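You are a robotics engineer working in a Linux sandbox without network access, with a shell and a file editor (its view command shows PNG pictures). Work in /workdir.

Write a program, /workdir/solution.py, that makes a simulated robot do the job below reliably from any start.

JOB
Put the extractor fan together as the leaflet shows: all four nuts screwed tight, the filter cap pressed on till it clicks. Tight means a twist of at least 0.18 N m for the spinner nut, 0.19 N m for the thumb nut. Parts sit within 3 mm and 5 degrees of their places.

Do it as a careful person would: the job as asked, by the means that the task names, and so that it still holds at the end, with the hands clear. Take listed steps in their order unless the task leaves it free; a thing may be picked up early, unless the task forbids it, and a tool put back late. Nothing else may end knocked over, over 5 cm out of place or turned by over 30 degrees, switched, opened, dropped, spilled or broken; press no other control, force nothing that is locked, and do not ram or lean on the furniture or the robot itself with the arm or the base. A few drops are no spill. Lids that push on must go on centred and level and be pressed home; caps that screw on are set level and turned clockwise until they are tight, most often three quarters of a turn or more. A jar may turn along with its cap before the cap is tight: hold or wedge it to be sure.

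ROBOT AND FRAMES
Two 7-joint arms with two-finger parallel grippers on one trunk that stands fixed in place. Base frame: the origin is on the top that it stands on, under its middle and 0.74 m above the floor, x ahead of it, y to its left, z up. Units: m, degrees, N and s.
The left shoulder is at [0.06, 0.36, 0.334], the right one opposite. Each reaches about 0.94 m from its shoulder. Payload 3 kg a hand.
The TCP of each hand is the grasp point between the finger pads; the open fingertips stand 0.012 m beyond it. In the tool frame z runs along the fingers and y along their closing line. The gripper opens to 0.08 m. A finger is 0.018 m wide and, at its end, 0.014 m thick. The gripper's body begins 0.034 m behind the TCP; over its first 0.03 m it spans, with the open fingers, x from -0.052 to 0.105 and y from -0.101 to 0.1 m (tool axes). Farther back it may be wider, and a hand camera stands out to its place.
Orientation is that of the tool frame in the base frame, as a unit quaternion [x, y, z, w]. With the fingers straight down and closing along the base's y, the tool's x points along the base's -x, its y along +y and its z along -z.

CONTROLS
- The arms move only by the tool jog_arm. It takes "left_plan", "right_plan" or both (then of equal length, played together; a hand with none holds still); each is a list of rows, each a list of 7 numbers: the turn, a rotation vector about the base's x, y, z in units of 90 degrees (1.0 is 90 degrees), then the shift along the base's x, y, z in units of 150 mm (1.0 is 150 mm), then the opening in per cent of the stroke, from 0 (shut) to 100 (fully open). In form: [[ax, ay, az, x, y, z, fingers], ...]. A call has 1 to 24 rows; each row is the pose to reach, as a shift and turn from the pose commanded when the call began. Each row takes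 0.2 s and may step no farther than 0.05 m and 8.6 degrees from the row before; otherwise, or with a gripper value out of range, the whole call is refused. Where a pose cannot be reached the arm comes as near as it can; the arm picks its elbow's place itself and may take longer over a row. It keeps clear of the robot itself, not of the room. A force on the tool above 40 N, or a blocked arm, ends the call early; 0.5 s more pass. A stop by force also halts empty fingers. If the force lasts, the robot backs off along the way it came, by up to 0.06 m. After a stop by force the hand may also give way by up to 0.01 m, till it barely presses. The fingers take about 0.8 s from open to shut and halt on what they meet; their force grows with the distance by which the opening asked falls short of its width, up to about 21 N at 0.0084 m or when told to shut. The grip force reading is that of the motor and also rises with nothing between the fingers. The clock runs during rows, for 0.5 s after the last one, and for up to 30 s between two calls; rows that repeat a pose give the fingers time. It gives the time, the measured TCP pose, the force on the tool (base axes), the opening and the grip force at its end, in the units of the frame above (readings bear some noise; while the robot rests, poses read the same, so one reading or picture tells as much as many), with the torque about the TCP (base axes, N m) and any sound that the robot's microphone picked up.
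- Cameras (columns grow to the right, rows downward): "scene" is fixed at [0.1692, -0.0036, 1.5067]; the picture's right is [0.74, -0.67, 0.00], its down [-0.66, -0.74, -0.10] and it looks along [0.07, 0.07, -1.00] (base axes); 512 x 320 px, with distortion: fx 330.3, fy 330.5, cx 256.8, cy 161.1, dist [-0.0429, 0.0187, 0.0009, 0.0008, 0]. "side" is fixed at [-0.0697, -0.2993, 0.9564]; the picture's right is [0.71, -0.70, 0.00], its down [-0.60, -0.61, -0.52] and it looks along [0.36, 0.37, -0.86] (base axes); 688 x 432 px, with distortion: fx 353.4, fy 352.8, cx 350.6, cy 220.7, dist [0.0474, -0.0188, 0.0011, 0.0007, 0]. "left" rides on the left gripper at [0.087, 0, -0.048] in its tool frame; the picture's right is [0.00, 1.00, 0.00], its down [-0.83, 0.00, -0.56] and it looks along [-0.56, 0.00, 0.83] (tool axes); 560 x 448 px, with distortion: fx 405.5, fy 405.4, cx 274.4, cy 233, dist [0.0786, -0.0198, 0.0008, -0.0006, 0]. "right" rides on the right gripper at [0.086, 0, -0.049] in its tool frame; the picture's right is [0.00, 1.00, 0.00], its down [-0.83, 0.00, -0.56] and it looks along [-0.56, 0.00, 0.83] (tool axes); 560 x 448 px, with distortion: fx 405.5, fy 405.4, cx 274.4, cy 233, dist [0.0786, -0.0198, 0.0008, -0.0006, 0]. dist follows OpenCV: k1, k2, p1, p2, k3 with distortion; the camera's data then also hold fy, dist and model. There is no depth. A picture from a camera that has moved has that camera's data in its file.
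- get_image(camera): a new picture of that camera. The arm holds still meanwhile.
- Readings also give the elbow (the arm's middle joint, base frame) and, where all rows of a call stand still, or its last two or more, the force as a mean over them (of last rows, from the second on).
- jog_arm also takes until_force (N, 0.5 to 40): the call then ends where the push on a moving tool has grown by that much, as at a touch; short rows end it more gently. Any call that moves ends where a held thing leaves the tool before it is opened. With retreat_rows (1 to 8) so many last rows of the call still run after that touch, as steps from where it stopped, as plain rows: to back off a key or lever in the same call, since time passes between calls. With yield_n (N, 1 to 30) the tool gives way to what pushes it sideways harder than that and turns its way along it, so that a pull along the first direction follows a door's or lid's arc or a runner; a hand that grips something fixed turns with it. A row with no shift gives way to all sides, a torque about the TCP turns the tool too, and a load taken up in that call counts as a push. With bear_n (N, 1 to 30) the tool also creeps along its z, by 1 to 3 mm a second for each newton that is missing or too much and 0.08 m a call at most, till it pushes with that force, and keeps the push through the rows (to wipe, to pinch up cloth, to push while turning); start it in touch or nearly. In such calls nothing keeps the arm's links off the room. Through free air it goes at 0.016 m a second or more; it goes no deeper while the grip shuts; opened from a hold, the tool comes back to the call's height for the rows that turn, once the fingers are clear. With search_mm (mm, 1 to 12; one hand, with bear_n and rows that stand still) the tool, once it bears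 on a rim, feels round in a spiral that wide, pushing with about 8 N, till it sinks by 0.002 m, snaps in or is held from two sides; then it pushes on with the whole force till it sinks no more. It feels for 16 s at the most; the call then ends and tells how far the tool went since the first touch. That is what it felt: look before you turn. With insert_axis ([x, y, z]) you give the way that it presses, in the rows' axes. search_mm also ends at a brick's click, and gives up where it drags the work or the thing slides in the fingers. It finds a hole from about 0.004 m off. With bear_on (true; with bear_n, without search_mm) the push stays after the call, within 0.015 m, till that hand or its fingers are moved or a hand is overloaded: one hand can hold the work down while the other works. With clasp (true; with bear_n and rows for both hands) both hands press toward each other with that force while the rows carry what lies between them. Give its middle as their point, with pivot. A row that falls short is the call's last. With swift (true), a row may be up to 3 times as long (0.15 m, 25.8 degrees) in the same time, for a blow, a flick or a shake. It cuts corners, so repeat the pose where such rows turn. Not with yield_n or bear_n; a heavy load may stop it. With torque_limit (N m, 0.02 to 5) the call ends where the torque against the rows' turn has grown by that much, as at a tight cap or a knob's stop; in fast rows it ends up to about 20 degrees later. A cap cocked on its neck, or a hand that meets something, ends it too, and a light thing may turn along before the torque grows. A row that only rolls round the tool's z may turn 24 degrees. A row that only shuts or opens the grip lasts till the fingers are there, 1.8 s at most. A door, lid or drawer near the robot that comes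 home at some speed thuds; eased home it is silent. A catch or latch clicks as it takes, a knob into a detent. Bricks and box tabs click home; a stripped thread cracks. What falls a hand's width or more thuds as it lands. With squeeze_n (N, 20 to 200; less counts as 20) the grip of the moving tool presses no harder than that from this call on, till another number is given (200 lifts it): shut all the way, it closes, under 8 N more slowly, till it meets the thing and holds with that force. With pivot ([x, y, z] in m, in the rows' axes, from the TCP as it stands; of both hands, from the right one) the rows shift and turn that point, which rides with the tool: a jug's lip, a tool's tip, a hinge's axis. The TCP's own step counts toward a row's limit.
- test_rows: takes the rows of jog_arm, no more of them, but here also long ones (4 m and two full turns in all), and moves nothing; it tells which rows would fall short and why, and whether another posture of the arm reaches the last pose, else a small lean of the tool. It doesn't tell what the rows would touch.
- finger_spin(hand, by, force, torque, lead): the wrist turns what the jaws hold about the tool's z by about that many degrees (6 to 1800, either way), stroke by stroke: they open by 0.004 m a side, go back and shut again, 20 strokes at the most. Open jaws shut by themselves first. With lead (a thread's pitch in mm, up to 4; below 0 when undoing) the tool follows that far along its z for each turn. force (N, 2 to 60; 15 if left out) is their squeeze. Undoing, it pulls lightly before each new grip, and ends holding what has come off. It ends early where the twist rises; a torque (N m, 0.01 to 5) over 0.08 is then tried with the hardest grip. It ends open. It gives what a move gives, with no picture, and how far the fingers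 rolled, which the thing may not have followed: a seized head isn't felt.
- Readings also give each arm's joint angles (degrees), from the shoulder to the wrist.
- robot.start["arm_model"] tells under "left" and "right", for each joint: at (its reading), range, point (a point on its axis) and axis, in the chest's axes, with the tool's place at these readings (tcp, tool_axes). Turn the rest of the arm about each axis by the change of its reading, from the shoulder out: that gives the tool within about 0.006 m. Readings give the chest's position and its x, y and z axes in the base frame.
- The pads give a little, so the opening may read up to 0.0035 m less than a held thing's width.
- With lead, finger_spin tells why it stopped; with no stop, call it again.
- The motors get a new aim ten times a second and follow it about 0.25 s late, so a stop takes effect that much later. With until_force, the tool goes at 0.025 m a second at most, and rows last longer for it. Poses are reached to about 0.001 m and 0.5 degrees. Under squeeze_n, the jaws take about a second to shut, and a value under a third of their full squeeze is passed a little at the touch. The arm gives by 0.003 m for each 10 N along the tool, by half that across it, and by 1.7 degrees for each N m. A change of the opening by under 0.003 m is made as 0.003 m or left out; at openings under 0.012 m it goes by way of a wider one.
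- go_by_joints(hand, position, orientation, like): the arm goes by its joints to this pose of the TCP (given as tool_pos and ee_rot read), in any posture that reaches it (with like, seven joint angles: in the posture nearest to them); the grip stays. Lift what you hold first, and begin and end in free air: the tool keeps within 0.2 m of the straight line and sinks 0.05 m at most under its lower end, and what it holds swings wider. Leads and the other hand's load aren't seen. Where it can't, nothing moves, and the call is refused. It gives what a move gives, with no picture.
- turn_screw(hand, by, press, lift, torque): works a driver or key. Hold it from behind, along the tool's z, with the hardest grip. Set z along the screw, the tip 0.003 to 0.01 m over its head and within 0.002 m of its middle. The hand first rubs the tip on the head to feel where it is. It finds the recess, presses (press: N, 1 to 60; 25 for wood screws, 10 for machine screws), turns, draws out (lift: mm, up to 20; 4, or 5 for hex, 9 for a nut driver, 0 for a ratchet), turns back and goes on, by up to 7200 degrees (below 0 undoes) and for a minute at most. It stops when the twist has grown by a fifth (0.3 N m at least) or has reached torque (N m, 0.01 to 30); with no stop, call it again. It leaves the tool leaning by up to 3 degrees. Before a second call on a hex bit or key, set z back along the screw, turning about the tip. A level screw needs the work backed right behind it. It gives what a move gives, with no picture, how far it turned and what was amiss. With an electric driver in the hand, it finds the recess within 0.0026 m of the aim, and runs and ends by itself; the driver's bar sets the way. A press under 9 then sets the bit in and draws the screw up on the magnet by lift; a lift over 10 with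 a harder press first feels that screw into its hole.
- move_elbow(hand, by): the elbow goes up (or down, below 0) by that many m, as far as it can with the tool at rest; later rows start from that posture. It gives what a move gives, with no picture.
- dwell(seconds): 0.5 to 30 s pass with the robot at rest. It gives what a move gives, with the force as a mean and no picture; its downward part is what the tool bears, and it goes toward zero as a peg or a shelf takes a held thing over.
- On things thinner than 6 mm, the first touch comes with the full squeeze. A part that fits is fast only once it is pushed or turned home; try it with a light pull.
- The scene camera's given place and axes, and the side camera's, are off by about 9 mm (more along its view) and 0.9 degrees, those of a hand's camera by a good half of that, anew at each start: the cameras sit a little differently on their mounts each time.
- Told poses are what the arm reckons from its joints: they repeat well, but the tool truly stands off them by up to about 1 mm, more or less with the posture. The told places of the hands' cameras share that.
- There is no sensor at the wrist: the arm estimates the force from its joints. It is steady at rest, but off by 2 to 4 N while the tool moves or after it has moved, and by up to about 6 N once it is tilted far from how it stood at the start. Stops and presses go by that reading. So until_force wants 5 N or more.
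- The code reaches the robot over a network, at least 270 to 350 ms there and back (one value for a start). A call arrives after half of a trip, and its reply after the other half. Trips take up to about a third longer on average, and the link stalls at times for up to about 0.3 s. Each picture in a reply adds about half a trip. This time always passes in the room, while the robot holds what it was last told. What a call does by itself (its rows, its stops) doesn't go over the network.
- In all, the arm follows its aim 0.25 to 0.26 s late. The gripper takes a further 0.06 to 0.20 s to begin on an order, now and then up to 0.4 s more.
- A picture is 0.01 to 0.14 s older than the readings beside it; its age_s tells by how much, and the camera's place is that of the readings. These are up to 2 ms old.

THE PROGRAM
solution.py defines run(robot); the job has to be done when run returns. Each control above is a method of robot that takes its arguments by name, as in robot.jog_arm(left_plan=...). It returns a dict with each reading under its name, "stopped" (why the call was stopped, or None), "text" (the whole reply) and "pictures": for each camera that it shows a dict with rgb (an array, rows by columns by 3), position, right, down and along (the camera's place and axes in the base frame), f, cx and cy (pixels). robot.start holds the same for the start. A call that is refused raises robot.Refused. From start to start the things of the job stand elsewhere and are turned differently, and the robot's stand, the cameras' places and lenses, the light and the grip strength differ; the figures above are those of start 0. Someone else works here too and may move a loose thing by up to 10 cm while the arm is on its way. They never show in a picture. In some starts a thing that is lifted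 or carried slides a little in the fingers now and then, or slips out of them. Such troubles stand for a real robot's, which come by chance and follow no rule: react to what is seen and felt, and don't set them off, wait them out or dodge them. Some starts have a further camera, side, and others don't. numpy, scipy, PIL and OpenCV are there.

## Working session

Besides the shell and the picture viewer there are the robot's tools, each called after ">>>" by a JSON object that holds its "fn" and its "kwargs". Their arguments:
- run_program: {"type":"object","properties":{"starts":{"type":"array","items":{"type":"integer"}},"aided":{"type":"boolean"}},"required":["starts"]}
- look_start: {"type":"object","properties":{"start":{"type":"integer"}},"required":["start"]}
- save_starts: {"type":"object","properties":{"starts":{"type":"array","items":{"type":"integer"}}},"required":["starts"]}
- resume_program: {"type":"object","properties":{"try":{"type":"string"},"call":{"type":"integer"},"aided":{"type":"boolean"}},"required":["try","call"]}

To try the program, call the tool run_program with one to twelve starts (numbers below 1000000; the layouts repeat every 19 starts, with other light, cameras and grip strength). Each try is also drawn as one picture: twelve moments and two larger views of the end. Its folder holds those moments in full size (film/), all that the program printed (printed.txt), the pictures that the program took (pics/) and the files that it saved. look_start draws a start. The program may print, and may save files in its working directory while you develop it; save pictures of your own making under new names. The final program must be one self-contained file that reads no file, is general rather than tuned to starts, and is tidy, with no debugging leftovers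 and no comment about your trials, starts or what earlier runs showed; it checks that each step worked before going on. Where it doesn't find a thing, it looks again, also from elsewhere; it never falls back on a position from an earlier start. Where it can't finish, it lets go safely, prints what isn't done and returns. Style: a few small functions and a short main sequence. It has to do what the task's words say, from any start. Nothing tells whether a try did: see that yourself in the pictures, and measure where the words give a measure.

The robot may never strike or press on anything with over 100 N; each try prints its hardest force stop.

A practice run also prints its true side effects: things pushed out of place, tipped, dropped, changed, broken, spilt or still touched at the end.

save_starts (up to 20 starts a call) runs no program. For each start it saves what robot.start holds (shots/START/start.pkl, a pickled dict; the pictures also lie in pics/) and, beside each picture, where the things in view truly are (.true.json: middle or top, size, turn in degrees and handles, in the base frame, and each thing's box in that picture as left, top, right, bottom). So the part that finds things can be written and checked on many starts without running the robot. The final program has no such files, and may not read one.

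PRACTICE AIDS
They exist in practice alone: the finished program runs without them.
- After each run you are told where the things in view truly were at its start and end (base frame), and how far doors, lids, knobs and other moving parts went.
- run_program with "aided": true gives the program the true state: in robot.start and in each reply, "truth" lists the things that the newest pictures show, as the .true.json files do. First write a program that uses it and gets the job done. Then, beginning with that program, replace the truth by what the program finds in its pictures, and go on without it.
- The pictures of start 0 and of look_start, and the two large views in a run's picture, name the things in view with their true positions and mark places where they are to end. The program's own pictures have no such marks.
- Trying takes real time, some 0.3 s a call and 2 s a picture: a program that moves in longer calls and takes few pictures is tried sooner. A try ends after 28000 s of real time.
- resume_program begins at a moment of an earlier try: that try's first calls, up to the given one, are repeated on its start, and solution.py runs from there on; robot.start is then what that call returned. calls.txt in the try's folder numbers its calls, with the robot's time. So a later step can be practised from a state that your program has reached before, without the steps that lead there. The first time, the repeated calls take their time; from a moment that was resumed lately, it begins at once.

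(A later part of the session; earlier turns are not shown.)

```bash
cd /workdir; wc -l src/*.py; ls dev; ls | head -50
```

```text
   55 src/a_head.py
  283 src/b_see.py
  155 src/c_find.py
   55 src/d_room.py
  183 src/e_arm.py
  366 src/f_job.py
 1097 total
L.sh
base.py
base2.py
build.sh
drop.py
drop.sh
e1.py
e10.py
e11.py
e12.py
e2.py
e3.py
e4.py
e5.py
e6.py
e7.py
e8.py
e9.py
ed.py
geo.py
geo2.py
k.py
kin.py
lay.hook
lay.py
log.py
meas.py
mont.py
off.py
pr.sh
slips.py
sum.sh
surveys.py
t1.py
t10.py
t11.py
t12.py
t13.py
t14.py
t15.py
t16.py
t17.py
t18.py
t19.py
t2.py
t20.py
t20b.py
t21.py
t22.py
t23.py
t24.py
t25.py
t26.py
t27.py
t28.py
t29.py
t3.py
t30.py
t31.py
t32.py
t33.py
t34.py
t35.py
t36.py
t37.py
t38.py
t4.py
t5.py
t6.py
t7.py
t8.py
t9.py
x1.py
dev
log.txt
pics
runs
shots
solution.py
src
src_v19
src_v21
src_v22
src_v25
start0
tmp
```

```bash
cd /workdir; cat src/a_head.py src/b_see.py
```

```text
"""Puts the extractor fan together as its leaflet shows, with two arms and their hand cameras."""
from collections import Counter, namedtuple
from contextlib import suppress
from copy import deepcopy
from itertools import chain, permutations, product

import cv2
import numpy as np
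from scipy import ndimage
from scipy.optimize import least_squares
from scipy.spatial.transform import Rotation

# A part is a set of upright tubes: (distance from its axis, inner radius, outer radius, bottom, top, bevel).
# A tube off the axis stands there three times, 120 degrees apart. `edged` tubes have edges to measure
# by and `bulk` tubes only take up room. `spokes` are (number, half width, from, to, top). The fingers
# take a part at height `grip`, `width` apart. It goes over a pin that ends at height `pin` and belongs
# at height `seat`. The parts are listed in the leaflet's order.
Kind = namedtuple("Kind", "count grip width pin seat edged bulk spokes", defaults=([], []))
Tube = namedtuple("Tube", "x y inner outer bottom top bevel", defaults=[0])
STUD_RING, THREAD = 0.088, 0.006
LEAD, TORQUE = 1.0, 0.22
PITCH_RANGE = (-20, 50)
KINDS = {
    "housing": Kind(1, .065, .006, 0, 0,
                    [(0, .078, .0978, 0, .046, .0012), (0, 0, .028, .002, .0286), (0, 0, .009, .030, .0355),
                     (0, 0, .003, .036, .073), (STUD_RING, 0, .003, .046, .082)], [], [(3, .006, .03, .074, .01)]),
    "impeller": Kind(1, .028, .040, .073, .036, [(0, .0034, .020, .0105, .026)], [(0, .021, .070, 0, .013)]),
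    "spinner nut": Kind(1, .018, .027, .073, .062, [(0, 0, .0139, .0015, .019, .0043), (0, 0, .003, .0015, .0015)],
                        [(0, 0, .0105, .015, .0182)]),
    "sleeve": Kind(3, .019, .017, .083, .046, [(0, .0033, .0089, .0018, .020)]),
    "grille": Kind(1, .024, .040, .083, .066,
                   [(0, .0742, .0802, 0, .0046), (0, 0, .0202, .004, .030, .0014), (STUD_RING, .0036, .0106, 0, .0041),
                    (0, .0602, .0637, 0, .0044), (0, .0462, .0496, 0, .0044), (0, .0321, .0356, 0, .0044)],
                   [], [(6, .0021, .023, .072, .004)]),
    "thumb nut": Kind(3, .016, .025, .083, .071, [(0, .003, .0127, .006, .016, .0005), (0, .003, .007, 0, .006)]),
    "filter": Kind(1, .021, .049, .096, .0705, [(0, .0661, .069, 0, .0078), (0, .0207, .025, .0072, .017)],
                   [(0, .025, .066, 0, .007)]),
    "cap": Kind(1, .015, .049, .096, .089, [(0, 0, .025, .0007, .0128)], [(0, 0, .012, .013, .017)]),
}
# The tilts, in degrees, at which a part may come to rest after a fall; the big ones only lean on something.
TILTS = {"housing": [], "spinner nut": [90, 106, 179], "sleeve": [90], "thumb nut": [57, 90, 179],
         **dict.fromkeys(["impeller", "grille", "filter", "cap"], [11, 23])}

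CELL = 0.002
TABLE = np.moveaxis(np.mgrid[0:0.73:CELL, -0.70:0.96:CELL], 0, -1).astype(np.float32)


class Mishap(Exception):
    """A step did not go as it should."""


def need(result, trouble):
    if not result:
        raise Mishap(trouble)
    return result


# ---------------------------------------------------------------- parts and pictures

def polar(radius, angle):
    return np.stack([radius * np.cos(angle), radius * np.sin(angle)], -1)


def lift(xy, z):
    xy = np.asarray(xy)
    return np.concatenate([xy[..., :2], np.broadcast_to(z, xy.shape[:-1])[..., None]], -1)


def spread(tubes):
    return [Tube(*polar(ring, angle), *rest) for ring, *rest in tubes
            for angle in np.radians([0, 120, 240] if ring else [0])]


class Thing:
    """A part and its pose: x, y, z of the middle of its foot, tilt about its x and y, turn about the base's z."""

    def __init__(self, name, pose):
        self.name, self.kind = name, KINDS[name]
        self.pose = np.r_[pose, np.zeros(6 - len(pose))]
        self.edged, self.bulk, self.spokes = spread(self.kind.edged), spread(self.kind.bulk), list(self.kind.spokes)
        self.radius = max(np.hypot(tube.x, tube.y) + tube.outer for tube in self.tubes)
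        self.small, self.keyed = self.radius < 0.02, bool(self.spokes)
        self.at_studs = self.keyed or self.kind.count == 3
        self.slide = self.kind.pin - self.kind.seat

    @property
    def tubes(self):
        return self.edged + self.bulk

    @property
    def xy(self):
        return self.pose[:2]

    @property
    def rotation(self):
        return Rotation.from_rotvec([0, 0, self.pose[5]]) * Rotation.from_rotvec([*self.pose[3:5], 0])

    @property
    def axis(self):
        return self.rotation.apply([0, 0, 1])

    @property
    def tilt(self):
        return np.degrees(np.hypot(*self.pose[3:5]))

    @property
    def lean(self):
        """The heading toward which it is tilted."""
        return np.degrees(np.arctan2(self.axis[1], self.axis[0]))

    @property
    def tipped(self):
        return self.tilt > 0.8

    @property
    def middle(self):
        return self.to_base([0, 0, (self.edged[0].bottom + self.edged[0].top) / 2])

    def grip_pose(self, heading, pitch):
        """The pose in which a hand with this heading and pitch takes it."""
        point = self.to_base([0, 0, self.kind.grip])
        if self.tilt > 60:
            point = lift(self.middle[:2] + polar(0.004, np.radians(heading)), max(self.middle[2] + 0.005, 0.014))
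        return np.r_[point + [0, 0, 0.003 * (pitch != 0)], heading, pitch]

    def righting(self, heading, pitch):
        """The pitch at which it stands most upright in a hand that takes it with this heading and pitch."""
        return pitch + self.tilt * np.cos(np.radians(heading - self.lean))

    def turn_to(self, turn):
        """Turns it about its own axis."""
        self.pose[3:] = *Rotation.from_rotvec([0, 0, self.pose[5] - turn]).apply([*self.pose[3:5], 0])[:2], turn

    def to_base(self, points):
        return self.rotation.apply(points) + self.pose[:3]

    def from_base(self, points):
        return self.rotation.inv().apply(points - self.pose[:3])

    def seat_for(self, name, place):
        """A part of that name as it belongs on this housing; `place` numbers the studs."""
        kind = KINDS[name]
        spot = polar(STUD_RING if kind.count == 3 else 0, np.radians(120 * place))
        return Thing(name, [*self.to_base([*spot, kind.seat]), 0, 0, self.pose[5]])

    def take_in(self, part):
        """Makes the part a piece of this thing."""
        x, y, z = self.from_base(part.pose[:3])
        for own, added in ((self.edged, part.edged), (self.bulk, part.bulk)):
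            own += [Tube(*np.add(tube, [x, y, 0, 0, z, z, 0])) for tube in added]
        self.spokes += [(*shape, top + z) for *shape, top in part.spokes]

    def edges(self, eye):
        """Points and tangents, in the part's frame, of its rims, its spokes and its outline seen from eye."""
        eye = self.from_base(eye)
        points, tangents = [], []
        for x, y, inner, outer, bottom, top, bevel in self.edged:
            step = np.linalg.norm(eye - [x, y, top]) / 120
            for radius, z in {(outer - bevel, top), (outer, top - bevel), (outer, bottom), (inner, top), (inner, bottom)}:
                angle = np.linspace(0, 2 * np.pi, min(int(2 * np.pi * radius / step), 150), endpoint=False)
                points.append(lift([x, y] + polar(radius, angle), z))
                tangents.append(lift(polar(1, angle + np.pi / 2), 0))
            distance = np.hypot(eye[0] - x, eye[1] - y)
            if distance > outer:
                z = np.arange(bottom + step, top - bevel - step / 2, step / 2)
                for side in (-1, 1):
                    angle = np.arctan2(eye[1] - y, eye[0] - x) + side * np.arccos(outer / distance)
                    points.append(lift([x, y] + polar(outer, angle + 0 * z), z))
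                    tangents.append(np.tile([0, 0, 1], (len(z), 1)))
        for number, half, start, end, top in self.spokes:
            for angle, side in product(np.linspace(0, 2 * np.pi, number, endpoint=False), (-half, half)):
                points.append(lift(polar(np.linspace(start, end, 16), angle) + polar(side, angle + np.pi / 2), top))
                tangents.append(lift(polar(np.ones(16), angle), 0))
        return np.vstack(points), np.vstack(tangents)

    def hides(self, points, eye):
        """Which of these points (base frame) lie behind this part."""
        points = self.from_base(points)
        rays, hidden = self.from_base(eye) - points, np.zeros(len(points), bool)
        square = (rays[:, :2] ** 2).sum(1)
        for x, y, inner, outer, bottom, top, bevel in self.tubes:
            off = points[:, :2] - [x, y]
            nearest = -(off * rays[:, :2]).sum(1) / square
            radii = np.array([[outer - 0.0002], [inner and inner + 0.0002]])
            half = np.sqrt(np.maximum((radii ** 2 - (off ** 2).sum(1)) / square + nearest ** 2, 0))
            ends = np.sort(np.maximum(([[bottom], [top - bevel]] - points[:, 2]) / rays[:, 2], 0), axis=0)
            within = np.clip(nearest + half, *ends) - np.clip(nearest - half, *ends)
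            hidden |= within[0] - within[1] > 0.0005
        return hidden


def axes_of(shot):
    return Rotation.from_matrix(np.transpose([shot["right"], shot["down"], shot["along"]]))


class Camera:
    """A hand camera: where the tool is in its frame, the error of its mount and its tint of the wooden top."""

    def __init__(self, shot, tcp, tool):
        self.tcp = axes_of(shot).inv().apply(tcp - shot["position"])
        self.tool = axes_of(shot).inv() * tool
        self.error = np.zeros(6)
        self.wood = 0.0


class View:
    """One picture of a hand camera."""

    def __init__(self, camera, shot, opening):
        self.camera, self.shot = camera, shot
        self.told = axes_of(shot)
        self.tcp = shot["position"] + self.told.apply(camera.tcp)
        self.tool = self.told * camera.tool
        rgb = np.asarray(shot["rgb"], np.float32)
        self.image = cv2.GaussianBlur(np.sqrt(rgb), (0, 0), 0.7)
        logs = np.log(cv2.GaussianBlur(rgb, (0, 0), 1.0) + 8)
        self.tint, self.light = logs[..., 2] - logs[..., 0], logs.mean(-1)
        self.clear = np.zeros(rgb.shape[:2], np.uint8)
        self.clear[3:-3, 3:-3] = 1
        for side in (-1, 1):
            finger = [(x, side * (opening / 2 + y), z) for x in (-.012, .012)
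                      for y, z in ((-.001, .014), (.017, .014), (-.001, -.02), (.035, -.02))]
            outline = cv2.convexHull(self.project(self.tcp + self.tool.apply(finger)).astype(np.int32))
            cv2.fillConvexPoly(self.clear, outline, 0)

    @property
    def eye(self):
        return self.shot["position"] + self.told.apply(self.camera.error[:3])

    def project(self, points):
        axes = (self.told * Rotation.from_rotvec(self.camera.error[3:])).as_matrix()
        local = (points - self.eye) @ axes
        x, y = np.moveaxis(np.clip(local[..., :2] / np.maximum(local[..., 2:], 1e-3), -1.3, 1.3), -1, 0)
        (k1, k2, p1, p2, _), r2, shot = self.shot["dist"], x * x + y * y, self.shot
        gain = 1 + k1 * r2 + k2 * r2 * r2
        return np.stack([(x * gain + 2 * p1 * x * y + p2 * (r2 + 2 * x * x)) * shot["f"] + shot["cx"],
                         (y * gain + 2 * p2 * x * y + p1 * (r2 + 2 * y * y)) * shot["fy"] + shot["cy"]], -1)

    @staticmethod
    def sample(image, pixels):
        return cv2.remap(image, pixels.astype(np.float32), None, cv2.INTER_LINEAR, borderMode=cv2.BORDER_REPLICATE)

    def from_above(self, z):
        """Tint against the wood, brightness and visibility of the level at height z, cell by cell."""
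        pixels = self.project(lift(TABLE, z))
        return (self.sample(self.tint, pixels) - self.camera.wood, self.sample(self.light, pixels),
                self.sample(self.clear, pixels).astype(np.float32))

    def match(self, thing, reach, blockers=()):
        """For the thing's visible edge points: the points, their normals in the picture, and the
        offset and strength of the edge that the picture shows within reach pixels."""
        local, tangents = thing.edges(self.eye)
        points = thing.to_base(local)
        pixels = self.project(points)
        along = self.project(thing.to_base(local + tangents * 1e-3)) - pixels
        keep = (self.sample(self.clear, pixels[None])[0] > 0) & (np.linalg.norm(along, axis=1) > 0.15)
        for other in (thing, *blockers):
            keep &= ~other.hides(points, self.eye)
        if not keep.any():
            return local[:0], pixels[:0], np.zeros(0), np.zeros(0)
        along = along[keep] / np.linalg.norm(along[keep], axis=1, keepdims=True)
        normals, steps = along[:, ::-1] * [1, -1], np.arange(-reach - 1, reach + 1.1, 0.5)
        line = pixels[keep, None] + steps[:, None] * normals[:, None]
        profile = sum(self.sample(self.image, line + k * along[:, None]) for k in (-1.5, 0, 1.5)) / 3
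        slope = np.linalg.norm(profile[:, 2:] - profile[:, :-2], axis=2)
        left, mid, right, steps = slope[:, :-2], slope[:, 1:-1], slope[:, 2:], steps[2:-2]
        score = np.sqrt(mid) * (mid >= left) * (mid > right) * np.exp(-(steps / reach) ** 2)
        best = np.arange(len(mid)), score.argmax(1)
        offset = steps[best[1]] + (left - right)[best] / 4 / np.minimum((left + right - 2 * mid)[best], -1e-6)
        strength = np.clip((mid[best] - 0.2) / 0.6, 0, 1) * (score[best] > 0)
        return local[keep], normals, np.clip(offset, -reach, reach), strength

    def seek(self, thing, blockers):
        """Shifts the thing a little, to where the picture has most contrast across its edges and least
        along them; gives that contrast."""
        local, normals = self.match(thing, 1, blockers)[:2]
        if len(local) < 20:
            return 0
        some, high = slice(None, None, len(local) // 100 + 1), 3 * (thing.tipped and not thing.small)
        shifts = CELL * np.mgrid[-15:16, -15:16, -high:high + 1].reshape(3, -1).T
        pixels = self.project(thing.to_base(local[some]) + shifts[:, None])
        across, along = (np.abs(self.sample(self.image, pixels + way) - self.sample(self.image, pixels - way))
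                         for way in (2.5 * normals[some], normals[some, ::-1] * [2.5, -2.5]))
        contrast = np.clip((across - along).max(2), -1, 1).mean(1)
        thing.pose[:3] += shifts[contrast.argmax()]
        return contrast.max()


def agreement(thing, views, blockers, reach):
    """For each visible point of the thing's outline, from 0 to 1, how well the pictures show it."""
    offset, strength = map(np.concatenate, zip(*(view.match(thing, reach, blockers)[2:] for view in views)))
    return strength * np.exp(-(offset / (0.7 * reach)) ** 2)


def support(thing, views, blockers=()):
    """How much of the thing's outline the pictures show where its pose puts it, from 0 to 1."""
    scores = agreement(thing, views, blockers, 1.5)
    return scores.sum() / (len(scores) + 5)


def refine(thing, views, slack, blockers=(), reach=6):
    """Moves the thing's pose onto its edges in the pictures; slack is the play of each of its six numbers."""
    prior, slack = thing.pose.copy(), np.maximum(slack, 1e-7)
    for reach in (reach, reach, (reach + 1) // 2 + 0.5, 2, 1.5):
        pose, rows = thing.pose.copy(), []
        for view in views:
            local, normals, offset, strength = view.match(thing, reach, blockers)
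            shifted = []
            for nudge in np.eye(7, 6, -1) * 1e-4:
                thing.pose = pose + nudge
                shifted.append((view.project(thing.to_base(local)) * normals).sum(1))
            thing.pose = pose
            rows.append(np.column_stack([*((s - shifted[0]) / 1e-4 for s in shifted[1:]), offset, strength]))
        rows, change = np.vstack(rows), np.zeros(6)
        slopes, offset, strength = rows[:, :6], rows[:, 6], rows[:, 7]
        for scale in (reach, reach / 2, reach / 3, reach / 4):
            weighted = slopes.T * strength / (1 + ((offset - slopes @ change) / scale) ** 2)
            change = np.linalg.solve(weighted @ slopes + np.diag(slack ** -2.0),
                                     weighted @ offset + (prior - pose) / slack ** 2)
        thing.pose = pose + change
    return support(thing, views, blockers)


def stand(thing, views, blockers=(), turning=True):
    """Moves and turns the thing onto its edges in the pictures; gives its support there."""
    if thing.tipped and thing.small:
        return refine(thing, views, [.003, .003, 0, 0, 0, .2], blockers)
    slack = [.003, .003, .003, .1, .1] if thing.tipped else [.003, .003, 0, 0, 0]
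    fit = refine(thing, views, [*slack, 0], blockers)
    if thing.keyed and turning:
        changes, fits = np.arange(-60, 60, 2), []
        turns = thing.pose[5] + np.radians(changes)
        for turn in turns:
            thing.turn_to(turn)
            fits.append((agreement(thing, views, blockers, 3) - 0.3).sum())
        thing.turn_to(turns[np.argmax(fits + 5 * (changes == 0))])
        fit = refine(thing, views, [*slack, .03], blockers)
    return fit
```

```bash
cd /workdir; cat src/c_find.py src/d_room.py
```

```text
# ---------------------------------------------------------------- finding parts

def band(image, inner, outer):
    """The mean of a table map over a ring round each cell."""
    size = int(outer / CELL) + 2
    rho = np.hypot(*np.mgrid[-size:size + 1, -size:size + 1]) * CELL
    ring = np.clip(np.minimum(outer - rho, rho - inner + (inner == 0)) / CELL + 0.5, 0, 1)
    return cv2.filter2D(image, -1, (ring / ring.sum()).astype(np.float32))


def greyness(tint):
    return np.clip(tint / 0.3 - 0.3, 0, 1)


def peaks(scores, least):
    """The cells of a table map's peaks, the highest first."""
    cells = np.argwhere((scores > least) & (scores == ndimage.maximum_filter(scores, 21)))
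    return sorted(map(tuple, cells), key=lambda cell: -scores[cell])


def lumps(views, bare):
    """Places on once bare wood where the pictures agree that something small stands or lies."""
    total = seen = 0
    for view in views:
        tint, _, clear = view.from_above(0.012)
        grey, whole = greyness(tint), band(clear, 0, 0.026) > 0.9
        total, seen = total + whole * (band(grey, 0, 0.009) - band(grey, 0.018, 0.026)), seen + whole
    return [TABLE[cell] for cell in peaks(bare * total / (seen + 0.2), 0.55)]


def likeness(view, name):
    """A table map of how much each place looks like the middle of such a part."""
    _, _, outer, _, top, *_ = KINDS[name].edged[0]
    tint, light, clear = view.from_above(top * {"sleeve": 0.5, "spinner nut": 0.75}.get(name, 1))
    grey = greyness(tint)

    def mean(image, near, far):
        return band(image * clear, near, far) / np.maximum(band(clear, near, far), 0.01)

    if name == "impeller":
        blue = np.clip(tint / 0.3 - 2.7, 0, 1)
        tests = [mean(blue, 0, .02), (mean(blue, .055, .068) - mean(blue, .072, .085)) / 0.45,
                 0.6 + mean(light, .007, .012) - mean(light, 0, .003)]
    elif name == "housing":
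        tests = [mean(grey, .080, .096) - 0.7 * mean(grey, .100, .112), 1]
    elif name == "grille":
        tests = [mean(grey, 0, .010), (mean(grey, .074, .079) - mean(grey, .082, .088)) / 0.65,
                 2 - 2 * np.abs(mean(grey, .03, .072) - 0.4) / 0.6]
    elif name == "filter":
        tests = [mean(grey, .030, .068) - mean(grey, .071, .082), 2 - 2 * mean(grey, 0, .012)]
    else:
        face = mean(light, .005, outer - .002)
        hole, dark = face - mean(light, 0, .002), mean(light, outer + .008, outer + .016) - face
        uneven = np.sqrt(np.abs(mean(light ** 2, 0, outer - .004) - mean(light, 0, outer - .004) ** 2))
        tests = [mean(grey, outer / 2, outer - .001) - mean(grey, outer + .002, outer + .008)]
        tests += {"thumb nut": [hole / 0.4, 1.4 - dark / 0.4], "sleeve": [dark / 0.7],
                  "spinner nut": [2.5 - uneven / 0.1, 2 - dark / 0.3],
                  "cap": [2.2 - uneven / 0.07, 0.4 - dark / 0.4]}[name]
    seen = band(clear, 0, outer + .006) > (0.6 if outer > 0.05 else 0.9)
    return tests[0] * np.prod([np.clip(test, 0, 1) for test in tests[1:]], axis=0) * seen


def sightings(views, name):
    """Pairs of a score and a part of this kind that the pictures seem to show on the table, the best first."""
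    maps = np.array([likeness(view, name) for view in views])
    best, found = maps.max(0), []
    for cell in peaks(best, 0.4)[:10]:
        showing = [view for view, scores in zip(views, maps) if scores[cell] > 0.6 * best[cell]]
        thing = Thing(name, TABLE[cell])
        found.append((best[cell] * stand(thing, showing), thing))
    return sorted(found, key=lambda pair: -pair[0])


def apart(thing, others):
    return all(np.linalg.norm(thing.xy - other.xy) > max(thing.radius + other.radius - 0.02, 0.015) for other in others)


def identify(views, names, known=()):
    """The parts on the table, other than the known ones, that best fit the pictures: at most one for each name."""
    pairs = [pair for name in dict.fromkeys(names) for pair in sightings(views, name)]
    wanted, things = list(names), []
    for score, thing in sorted(pairs, key=lambda pair: (pair[1].radius < 0.05, -pair[0])):
        if score > 0.25 and thing.name in wanted and apart(thing, [*known, *things]):
            wanted.remove(thing.name)
            things.append(thing)
    return things


def with_fallen(parts, names, spots, fan):
    """The parts, less small ones that are at none of the spots, and with missing small ones at the spots left over."""
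    parts = [part for part in parts if not part.small or any(np.linalg.norm(part.xy - spot) < 0.02 for spot in spots)]
    for name in (Counter(names) - Counter(part.name for part in parts)).elements():
        guesses = [Thing(name, spot) for spot in spots]
        parts += [guess for guess in guesses if guess.small and apart(guess, [fan, *parts])][:1]
    return parts


def tipped_postures(thing):
    """The ways in which the part may have come to rest after a fall."""
    for tilt, way in product(np.radians(TILTS[thing.name]), np.radians(range(0, 360, 15 if thing.small else 30))):
        z = max(radius * np.sin(tilt) - height * np.cos(tilt) for *_, outer, bottom, top, bevel in thing.tubes
                for radius, height in ((outer, bottom), (outer, top - bevel), (outer - bevel, top)))
        yield Thing(thing.name, [*thing.middle[:2], z, *polar(tilt, way), thing.pose[5]])


def locate(thing, view, blockers, turning=True):
    """Measures how the thing stands, even if it has been moved or has tipped; gives its support there."""
    doubt = 0.07 if thing.small else 0.2
    best = stand(thing, [view], blockers, turning) - doubt * thing.tipped
    if best < 0.48:
        upright = deepcopy(thing)
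        upright.pose[2:5] = 0
        view.seek(upright, blockers)
        tipped = sorted(tipped_postures(thing), key=lambda guess: -view.seek(guess, blockers))
        for guess in [upright, *tipped[:8 if thing.small else 3]]:
            fit = stand(guess, [view], blockers, turning) - doubt * guess.tipped
            if fit > max(best + 0.03, 0.3) and (guess is upright or guess.tilt > 8 or guess.pose[2] > 0.008):
                best, thing.pose = fit, guess.pose
    return best


def rise_of(seat, fan, view):
    """How far above this seat the picture shows such a part on its pin; None if it shows none there."""
    guesses = [Thing(seat.name, seat.pose + [0, 0, rise, 0, 0, 0])
               for rise in np.arange(0, seat.slide, 0.003)]
    scores = [refine(guess, [view], [.0002, .0002, .003, 0, 0, .003], [fan], reach=4) for guess in guesses]
    best = guesses[np.argmax(scores)]
    bare, covered = agreement(fan, [view], [], 1.5), agreement(fan, [view], [best], 1.5)
    shows_through = (bare.sum() - covered.sum() + 2) / (len(bare) - len(covered) + 4)
    return best.pose[2] - seat.pose[2] if max(scores) > max(1.7 * shows_through, 0.22) else None


def calibrate(camera, views, marks):
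    """Finds the error of the camera's mount with which its pictures agree about where the marks are."""
    names, places = [mark.name for mark in marks], np.array([mark.xy for mark in marks])
    for reach in (0.03, 0.004):
        seen = []
        for view in views:
            for thing in identify([view], names):
                misses = np.linalg.norm(places - thing.xy, axis=1) + (np.array(names) != thing.name)
                if misses.min() < reach:
                    top = thing.edged[0].top
                    seen.append((view, misses.argmin(), top, view.project(lift(thing.xy, top))))
        if len(seen) < len(views):
            raise Mishap("too few parts in sight to calibrate a camera by")

        def misfit(guess):
            camera.error, spots = guess[:6], guess[6:].reshape(-1, 2)
            pixels = [view.project(lift(spots[k], top)) - pixel for view, k, top, pixel in seen]
            return np.r_[np.ravel(pixels), camera.error / 0.03, (spots - places).ravel() / 0.03]

        best = least_squares(misfit, np.r_[camera.error, places.ravel()], loss="soft_l1", f_scale=0.5, x_scale=1e-3).x
        camera.error, places = best[:6], best[6:].reshape(-1, 2)


# ---------------------------------------------------------------- the room

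def disc(radius):
    size = round(radius / CELL)
    return (np.hypot(*np.mgrid[-size:size + 1, -size:size + 1]) <= size + 0.3).astype(np.uint8)


def distance_to(xy):
    return np.linalg.norm(TABLE - xy, axis=2)


def cells_of(points):
    cells = np.rint((points[..., :2] - TABLE[0, 0]) / CELL).astype(int)
    return tuple(np.moveaxis(np.clip(cells, 0, np.subtract(TABLE.shape[:2], 1)), -1, 0))


def headroom(points, heights):
    return points[..., 2] - heights[cells_of(points)]


class Room:
    """How high all but the fan's parts may stand. What no picture shows as plain wood is taken: by a
    leaflet that slopes up at the far side, by a wall if it runs all along the top, or else by clutter.
    Beyond the map's far edge is another wall, whose window sill overhangs the top."""

    def __init__(self, views, parts):
        known = np.any([distance_to(part.xy) < 1.15 * part.radius + 0.012 for part in parts], axis=0)
        free = known.copy()
        for view in views:
            tint, light, clear = view.from_above(0)
            edges = np.uint8((cv2.morphologyEx(light, cv2.MORPH_GRADIENT, disc(0.003)) > 0.23) & ~known)
            blobs = cv2.morphologyEx(cv2.morphologyEx(edges, cv2.MORPH_CLOSE, disc(0.014)), cv2.MORPH_OPEN, disc(0.008))
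            free |= (np.abs(tint) < 0.3) & (blobs == 0) & (clear > 0.99)
        taken = cv2.morphologyEx(np.uint8(~free), cv2.MORPH_OPEN, disc(0.004))
        taken = cv2.morphologyEx(taken, cv2.MORPH_CLOSE, disc(0.02))
        far, y = TABLE[..., 0] > 0.48, TABLE[0, :, 1]
        self.fixed = taken * np.where(far, np.minimum(1.4 * CELL * np.cumsum(taken * far, axis=0), 0.28), 0.11)
        self.wall = y[(taken.mean(0) > 0.9) & (y > 0.4)].min(initial=y[-1])
        self.fixed[(TABLE[..., 0] > 0.68) & (y < self.wall - 0.3)] = self.fixed[-1] = 0.28

    def heights(self, things, margin, target=None):
        """A table map of the room's and the things' heights, grown sideways by margin.
        Of the target, which the fingers are to go round, only what stands off its axis counts."""
        heights = np.zeros(TABLE.shape[:2], np.float32)
        tubes = [(thing.to_base([tube.x, tube.y, tube.top]) + [0, 0, tube.outer * np.hypot(*thing.axis[:2])], tube.outer)
                 for thing in things for tube in thing.tubes if thing is not target or tube.x or tube.y]
        for middle, outer in sorted(tubes, key=lambda tube: tube[0][2]):
            cv2.circle(heights, cells_of(middle)[::-1], round(outer / CELL), middle[2], -1)
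        return cv2.dilate(np.maximum(heights, self.fixed, dtype=np.float32), disc(margin))

    def space(self, things):
        """A table map of the distance to the nearest thing of any kind."""
        return ndimage.distance_transform_edt(self.heights(things, 0) == 0) * CELL
```

```bash
cd /workdir; cat src/e_arm.py
```

```text
# ---------------------------------------------------------------- the arms

def attitude(pose):
    """The tool's rotation: fingers down, the camera toward the pose's heading and raised by its pitch."""
    return Rotation.from_euler("ZXY", [pose[3], 180, pose[4]], degrees=True)


def raised(pose, by):
    return pose + [0, 0, by, 0, 0]


def opening_for(thing):
    return min(thing.kind.width + 0.018, 0.08)


def hand_points(opening):
    """Points on the outside of the fingers, the gripper's body, the camera and the wrist, in the tool's frame."""
    across = np.linspace(-.102, .102, 18)
    return np.array([(x, side * (opening / 2 + y), z) for side in (-1, 1) for x in (-.009, .009)
                     for y, z in ((.004, .012), (.014, .012), (.028, -.015))]
                    + [(x, y, -.034) for x in np.linspace(-.035, .035, 7) for y in across]
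                    + [(x, y, -.06) for x in (-.052, .052) for y in across]
                    + [(x, y, -.034) for x in np.linspace(.047, .107, 6) for y in np.linspace(-.03, .03, 6)]
                    + [(*polar(.06, angle), z) for angle in np.arange(12) * np.pi / 6 for z in (-.12, -.2, -.3)])


class Arm:
    """One arm with its gripper and camera. A pose is x, y, z, heading and pitch."""

    def __init__(self, robot, side):
        self.robot, self.side = robot, side
        sign = 1 if side == "left" else -1
        self.base = np.array([0.06, 0.36 * sign])
        self.mid_roll = -47 * sign
        self.heard_click = False
        self.read(robot.start)
        self.camera = Camera(robot.start["pictures"][side], self.pose[:3], self.rotation)
        self.asked = self.opening
        self.held = None

    def read(self, reply):
        self.reply = reply
        self.heard_click |= "snap" in reply.get("text", "")
        self.opening = reply[self.side + "_opening"]
        self.rotation = Rotation.from_quat(reply[self.side + "_ee_rot"])
        x, y, z = self.rotation.apply([1, 0, 0])
        self.pose = np.r_[reply[self.side + "_tool_pos"], np.degrees([np.arctan2(y, x), np.arcsin(z)])]

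    def at(self, radius, azimuth, z, roll, pitch):
        """The pose at this distance and bearing from the arm's base. At roll 0 the camera looks outward."""
        return np.r_[self.base + polar(radius, np.radians(azimuth)), z, azimuth + 180 + roll, pitch]

    def bearings(self, pose):
        """The numbers with which `at` gives this pose."""
        x, y = pose[:2] - self.base
        azimuth = np.degrees(np.arctan2(y, x))
        roll = (pose[3] - azimuth - self.mid_roll + 30) % 360 - 210 + self.mid_roll
        return np.array([np.hypot(x, y), azimuth, pose[2], roll, pose[4]])

    def swung(self, pose, degrees):
        """The pose, swung round the arm's base to the right."""
        return self.at(*self.bearings(pose) - [0, degrees, 0, 0, 0])

    def zone(self, near, far):
        """A table map of the places that lie so far from the arm's base."""
        return np.abs(distance_to(self.base) - (near + far) / 2) < (far - near) / 2

    def path(self, stops, step=0.04, turn=8):
        """Poses at most one step apart that sweep round the base from the present pose to each stop in turn."""
        poses, start = [], self.bearings(self.pose)
        for end in map(self.bearings, stops):
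            out, azimuth, up, roll, pitch = end - start
            length = np.linalg.norm([out, np.radians(azimuth) * max(start[0], end[0]), up])
            count = int(max(length / step, np.hypot(azimuth + roll, pitch) / turn)) + 1
            poses += [self.at(*point) for point in np.linspace(start, end, count + 1)[1:]]
            start = end
        return poses

    def rows(self, poses):
        return [np.r_[(attitude(pose) * self.rotation.inv()).as_rotvec() / (np.pi / 2),
                      (pose[:3] - self.pose[:3]) / 0.15] for pose in poses]

    def plan_of(self, rows):
        return {self.side + "_plan": [[*map(float, row), min(float(self.asked) / 0.0008, 100)] for row in rows]}

    def jog(self, rows, **options):
        self.read(self.robot.jog_arm(**self.plan_of(rows), **options))
        if self.held and (self.opening < self.held.kind.width / 2 or "left the tool" in self.reply["text"]):
            lost, self.held = self.held, None
            raise Mishap(f"the {lost.name} slipped out of the fingers")

    def reaches(self, stops):
        rows = self.rows(self.path(stops, step=0.15, turn=30))
        return "every row is in reach" in self.robot.test_rows(**self.plan_of(rows[-24:]))["text"]

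    def go(self, *stops, step=0.04):
        """Moves through free air."""
        poses = self.path(stops, step)
        for chunk in (poses[first:first + 24] for first in range(0, len(poses), 24)):
            self.jog(self.rows(chunk))
            if self.reply["stopped"] or np.linalg.norm(self.pose[:3] - chunk[-1][:3]) > 0.008:
                raise Mishap(f"the {self.side} arm did not get through: {self.reply['stopped']}")

    def go_by_joints(self, pose):
        """Goes to the pose with the elbow over the line from the base to the hand."""
        _, azimuth, _, roll, _ = self.bearings(pose) * -np.sign(self.base[1])
        joints = self.reply[self.side + "_joint angles"]
        self.read(self.robot.go_by_joints(hand=self.side, position=pose[:3].tolist(),
                                          orientation=attitude(pose).as_quat().tolist(),
                                          like=[azimuth, 10, 0, joints[3], 0, joints[5], -roll]))

    def straighten(self):
        """Brings back an elbow that has drifted to one side, and unwinds the wrist if that is the cause."""
        if abs(self.reply[self.side + "_joint angles"][2]) > 25:
            *place, roll, pitch = self.bearings(self.pose)
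            with suppress(self.robot.Refused):
                self.go_by_joints(self.at(*place, max(roll, self.mid_roll - 135), pitch))

    def lower(self, pose):
        """Goes slowly down toward the pose; tells whether something stopped the hand."""
        height = self.pose[2] - pose[2] - 0.002
        poses = self.path([raised(pose, height)] * 2 + [pose], step=max(height / 15, 0.002))
        self.jog(self.rows(poses[-24:]), until_force=8)
        return bool(self.reply["stopped"])

    def bear(self, force, **options):
        self.jog(np.zeros((2 if options else 10, 6)), bear_n=force, **options)

    def grip(self, opening):
        self.asked = opening
        self.jog(np.zeros((1, 6)))

    def close_on(self, thing):
        self.grip(0)
        play = 0.007 * (thing.tilt > 60)
        if not -0.005 - play < self.opening - thing.kind.width < 0.003 + play:
            self.grip(opening_for(thing))
            raise Mishap(f"the fingers did not close on the {thing.name}")

    def spin(self):
        """Screws down the nut between the fingers for a while; tells whether the torque was reached.
        It is first turned back a little, since only a twist that rises is felt."""
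        self.go(self.pose + [0, 0, 0, 40, 0])
        self.read(self.robot.finger_spin(hand=self.side, by=1700, lead=LEAD, torque=TORQUE))
        return "rose to the torque" in (self.reply["stopped"] or "")

    def let_go(self, thing):
        self.held = None
        self.grip(opening_for(thing))
        self.go(raised(self.pose, 0.07))
        self.straighten()

    def look(self):
        return View(self.camera, self.robot.get_image(camera=self.side)["pictures"][self.side], self.opening)

    def hold(self, thing):
        """Notes how the thing lies in the hand; the fingers have pushed it to the middle between them."""
        self.held, self.offset = thing, self.rotation.inv().apply(thing.pose[:3] - self.pose[:3]) * [1, 0, 1]
        self.twist = np.degrees(thing.pose[5]) - self.pose[3]
        self.level = np.clip(round(thing.righting(*self.pose[3:]) / 5) * 5, *PITCH_RANGE)

    def carried(self, pose):
        """The held thing, upright, with the hand in this pose."""
        foot = pose[:3] + attitude(pose).apply(self.offset)
        return Thing(self.held.name, [*foot, 0, 0, np.radians(pose[3] + self.twist)])

    def aim(self, thing, pose):
        """The pose, turned about like the given one, in which the held thing stands where this one does."""
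        pose = pose.copy()
        if thing.keyed and thing.pose[2] > 0:
            pose[3] += (np.degrees(thing.pose[5]) - self.twist - pose[3] + 60) % 120 - 60
        pose[:3] = thing.pose[:3] - attitude(pose).apply(self.offset)
        return pose

    def outline(self, pose):
        """Points on the outside of the hand and of what it holds."""
        points = hand_points(max(self.asked, self.opening))
        if self.held:
            rings = polar(np.linspace(0, self.held.radius, 9)[:, None], np.arange(48) * np.pi / 24).reshape(-1, 2)
            points = np.vstack([points, self.offset + attitude([0, 0, 0, 0, self.level]).inv().apply(lift(rings, 0))])
        return pose[:3] + attitude(pose).apply(points)
```

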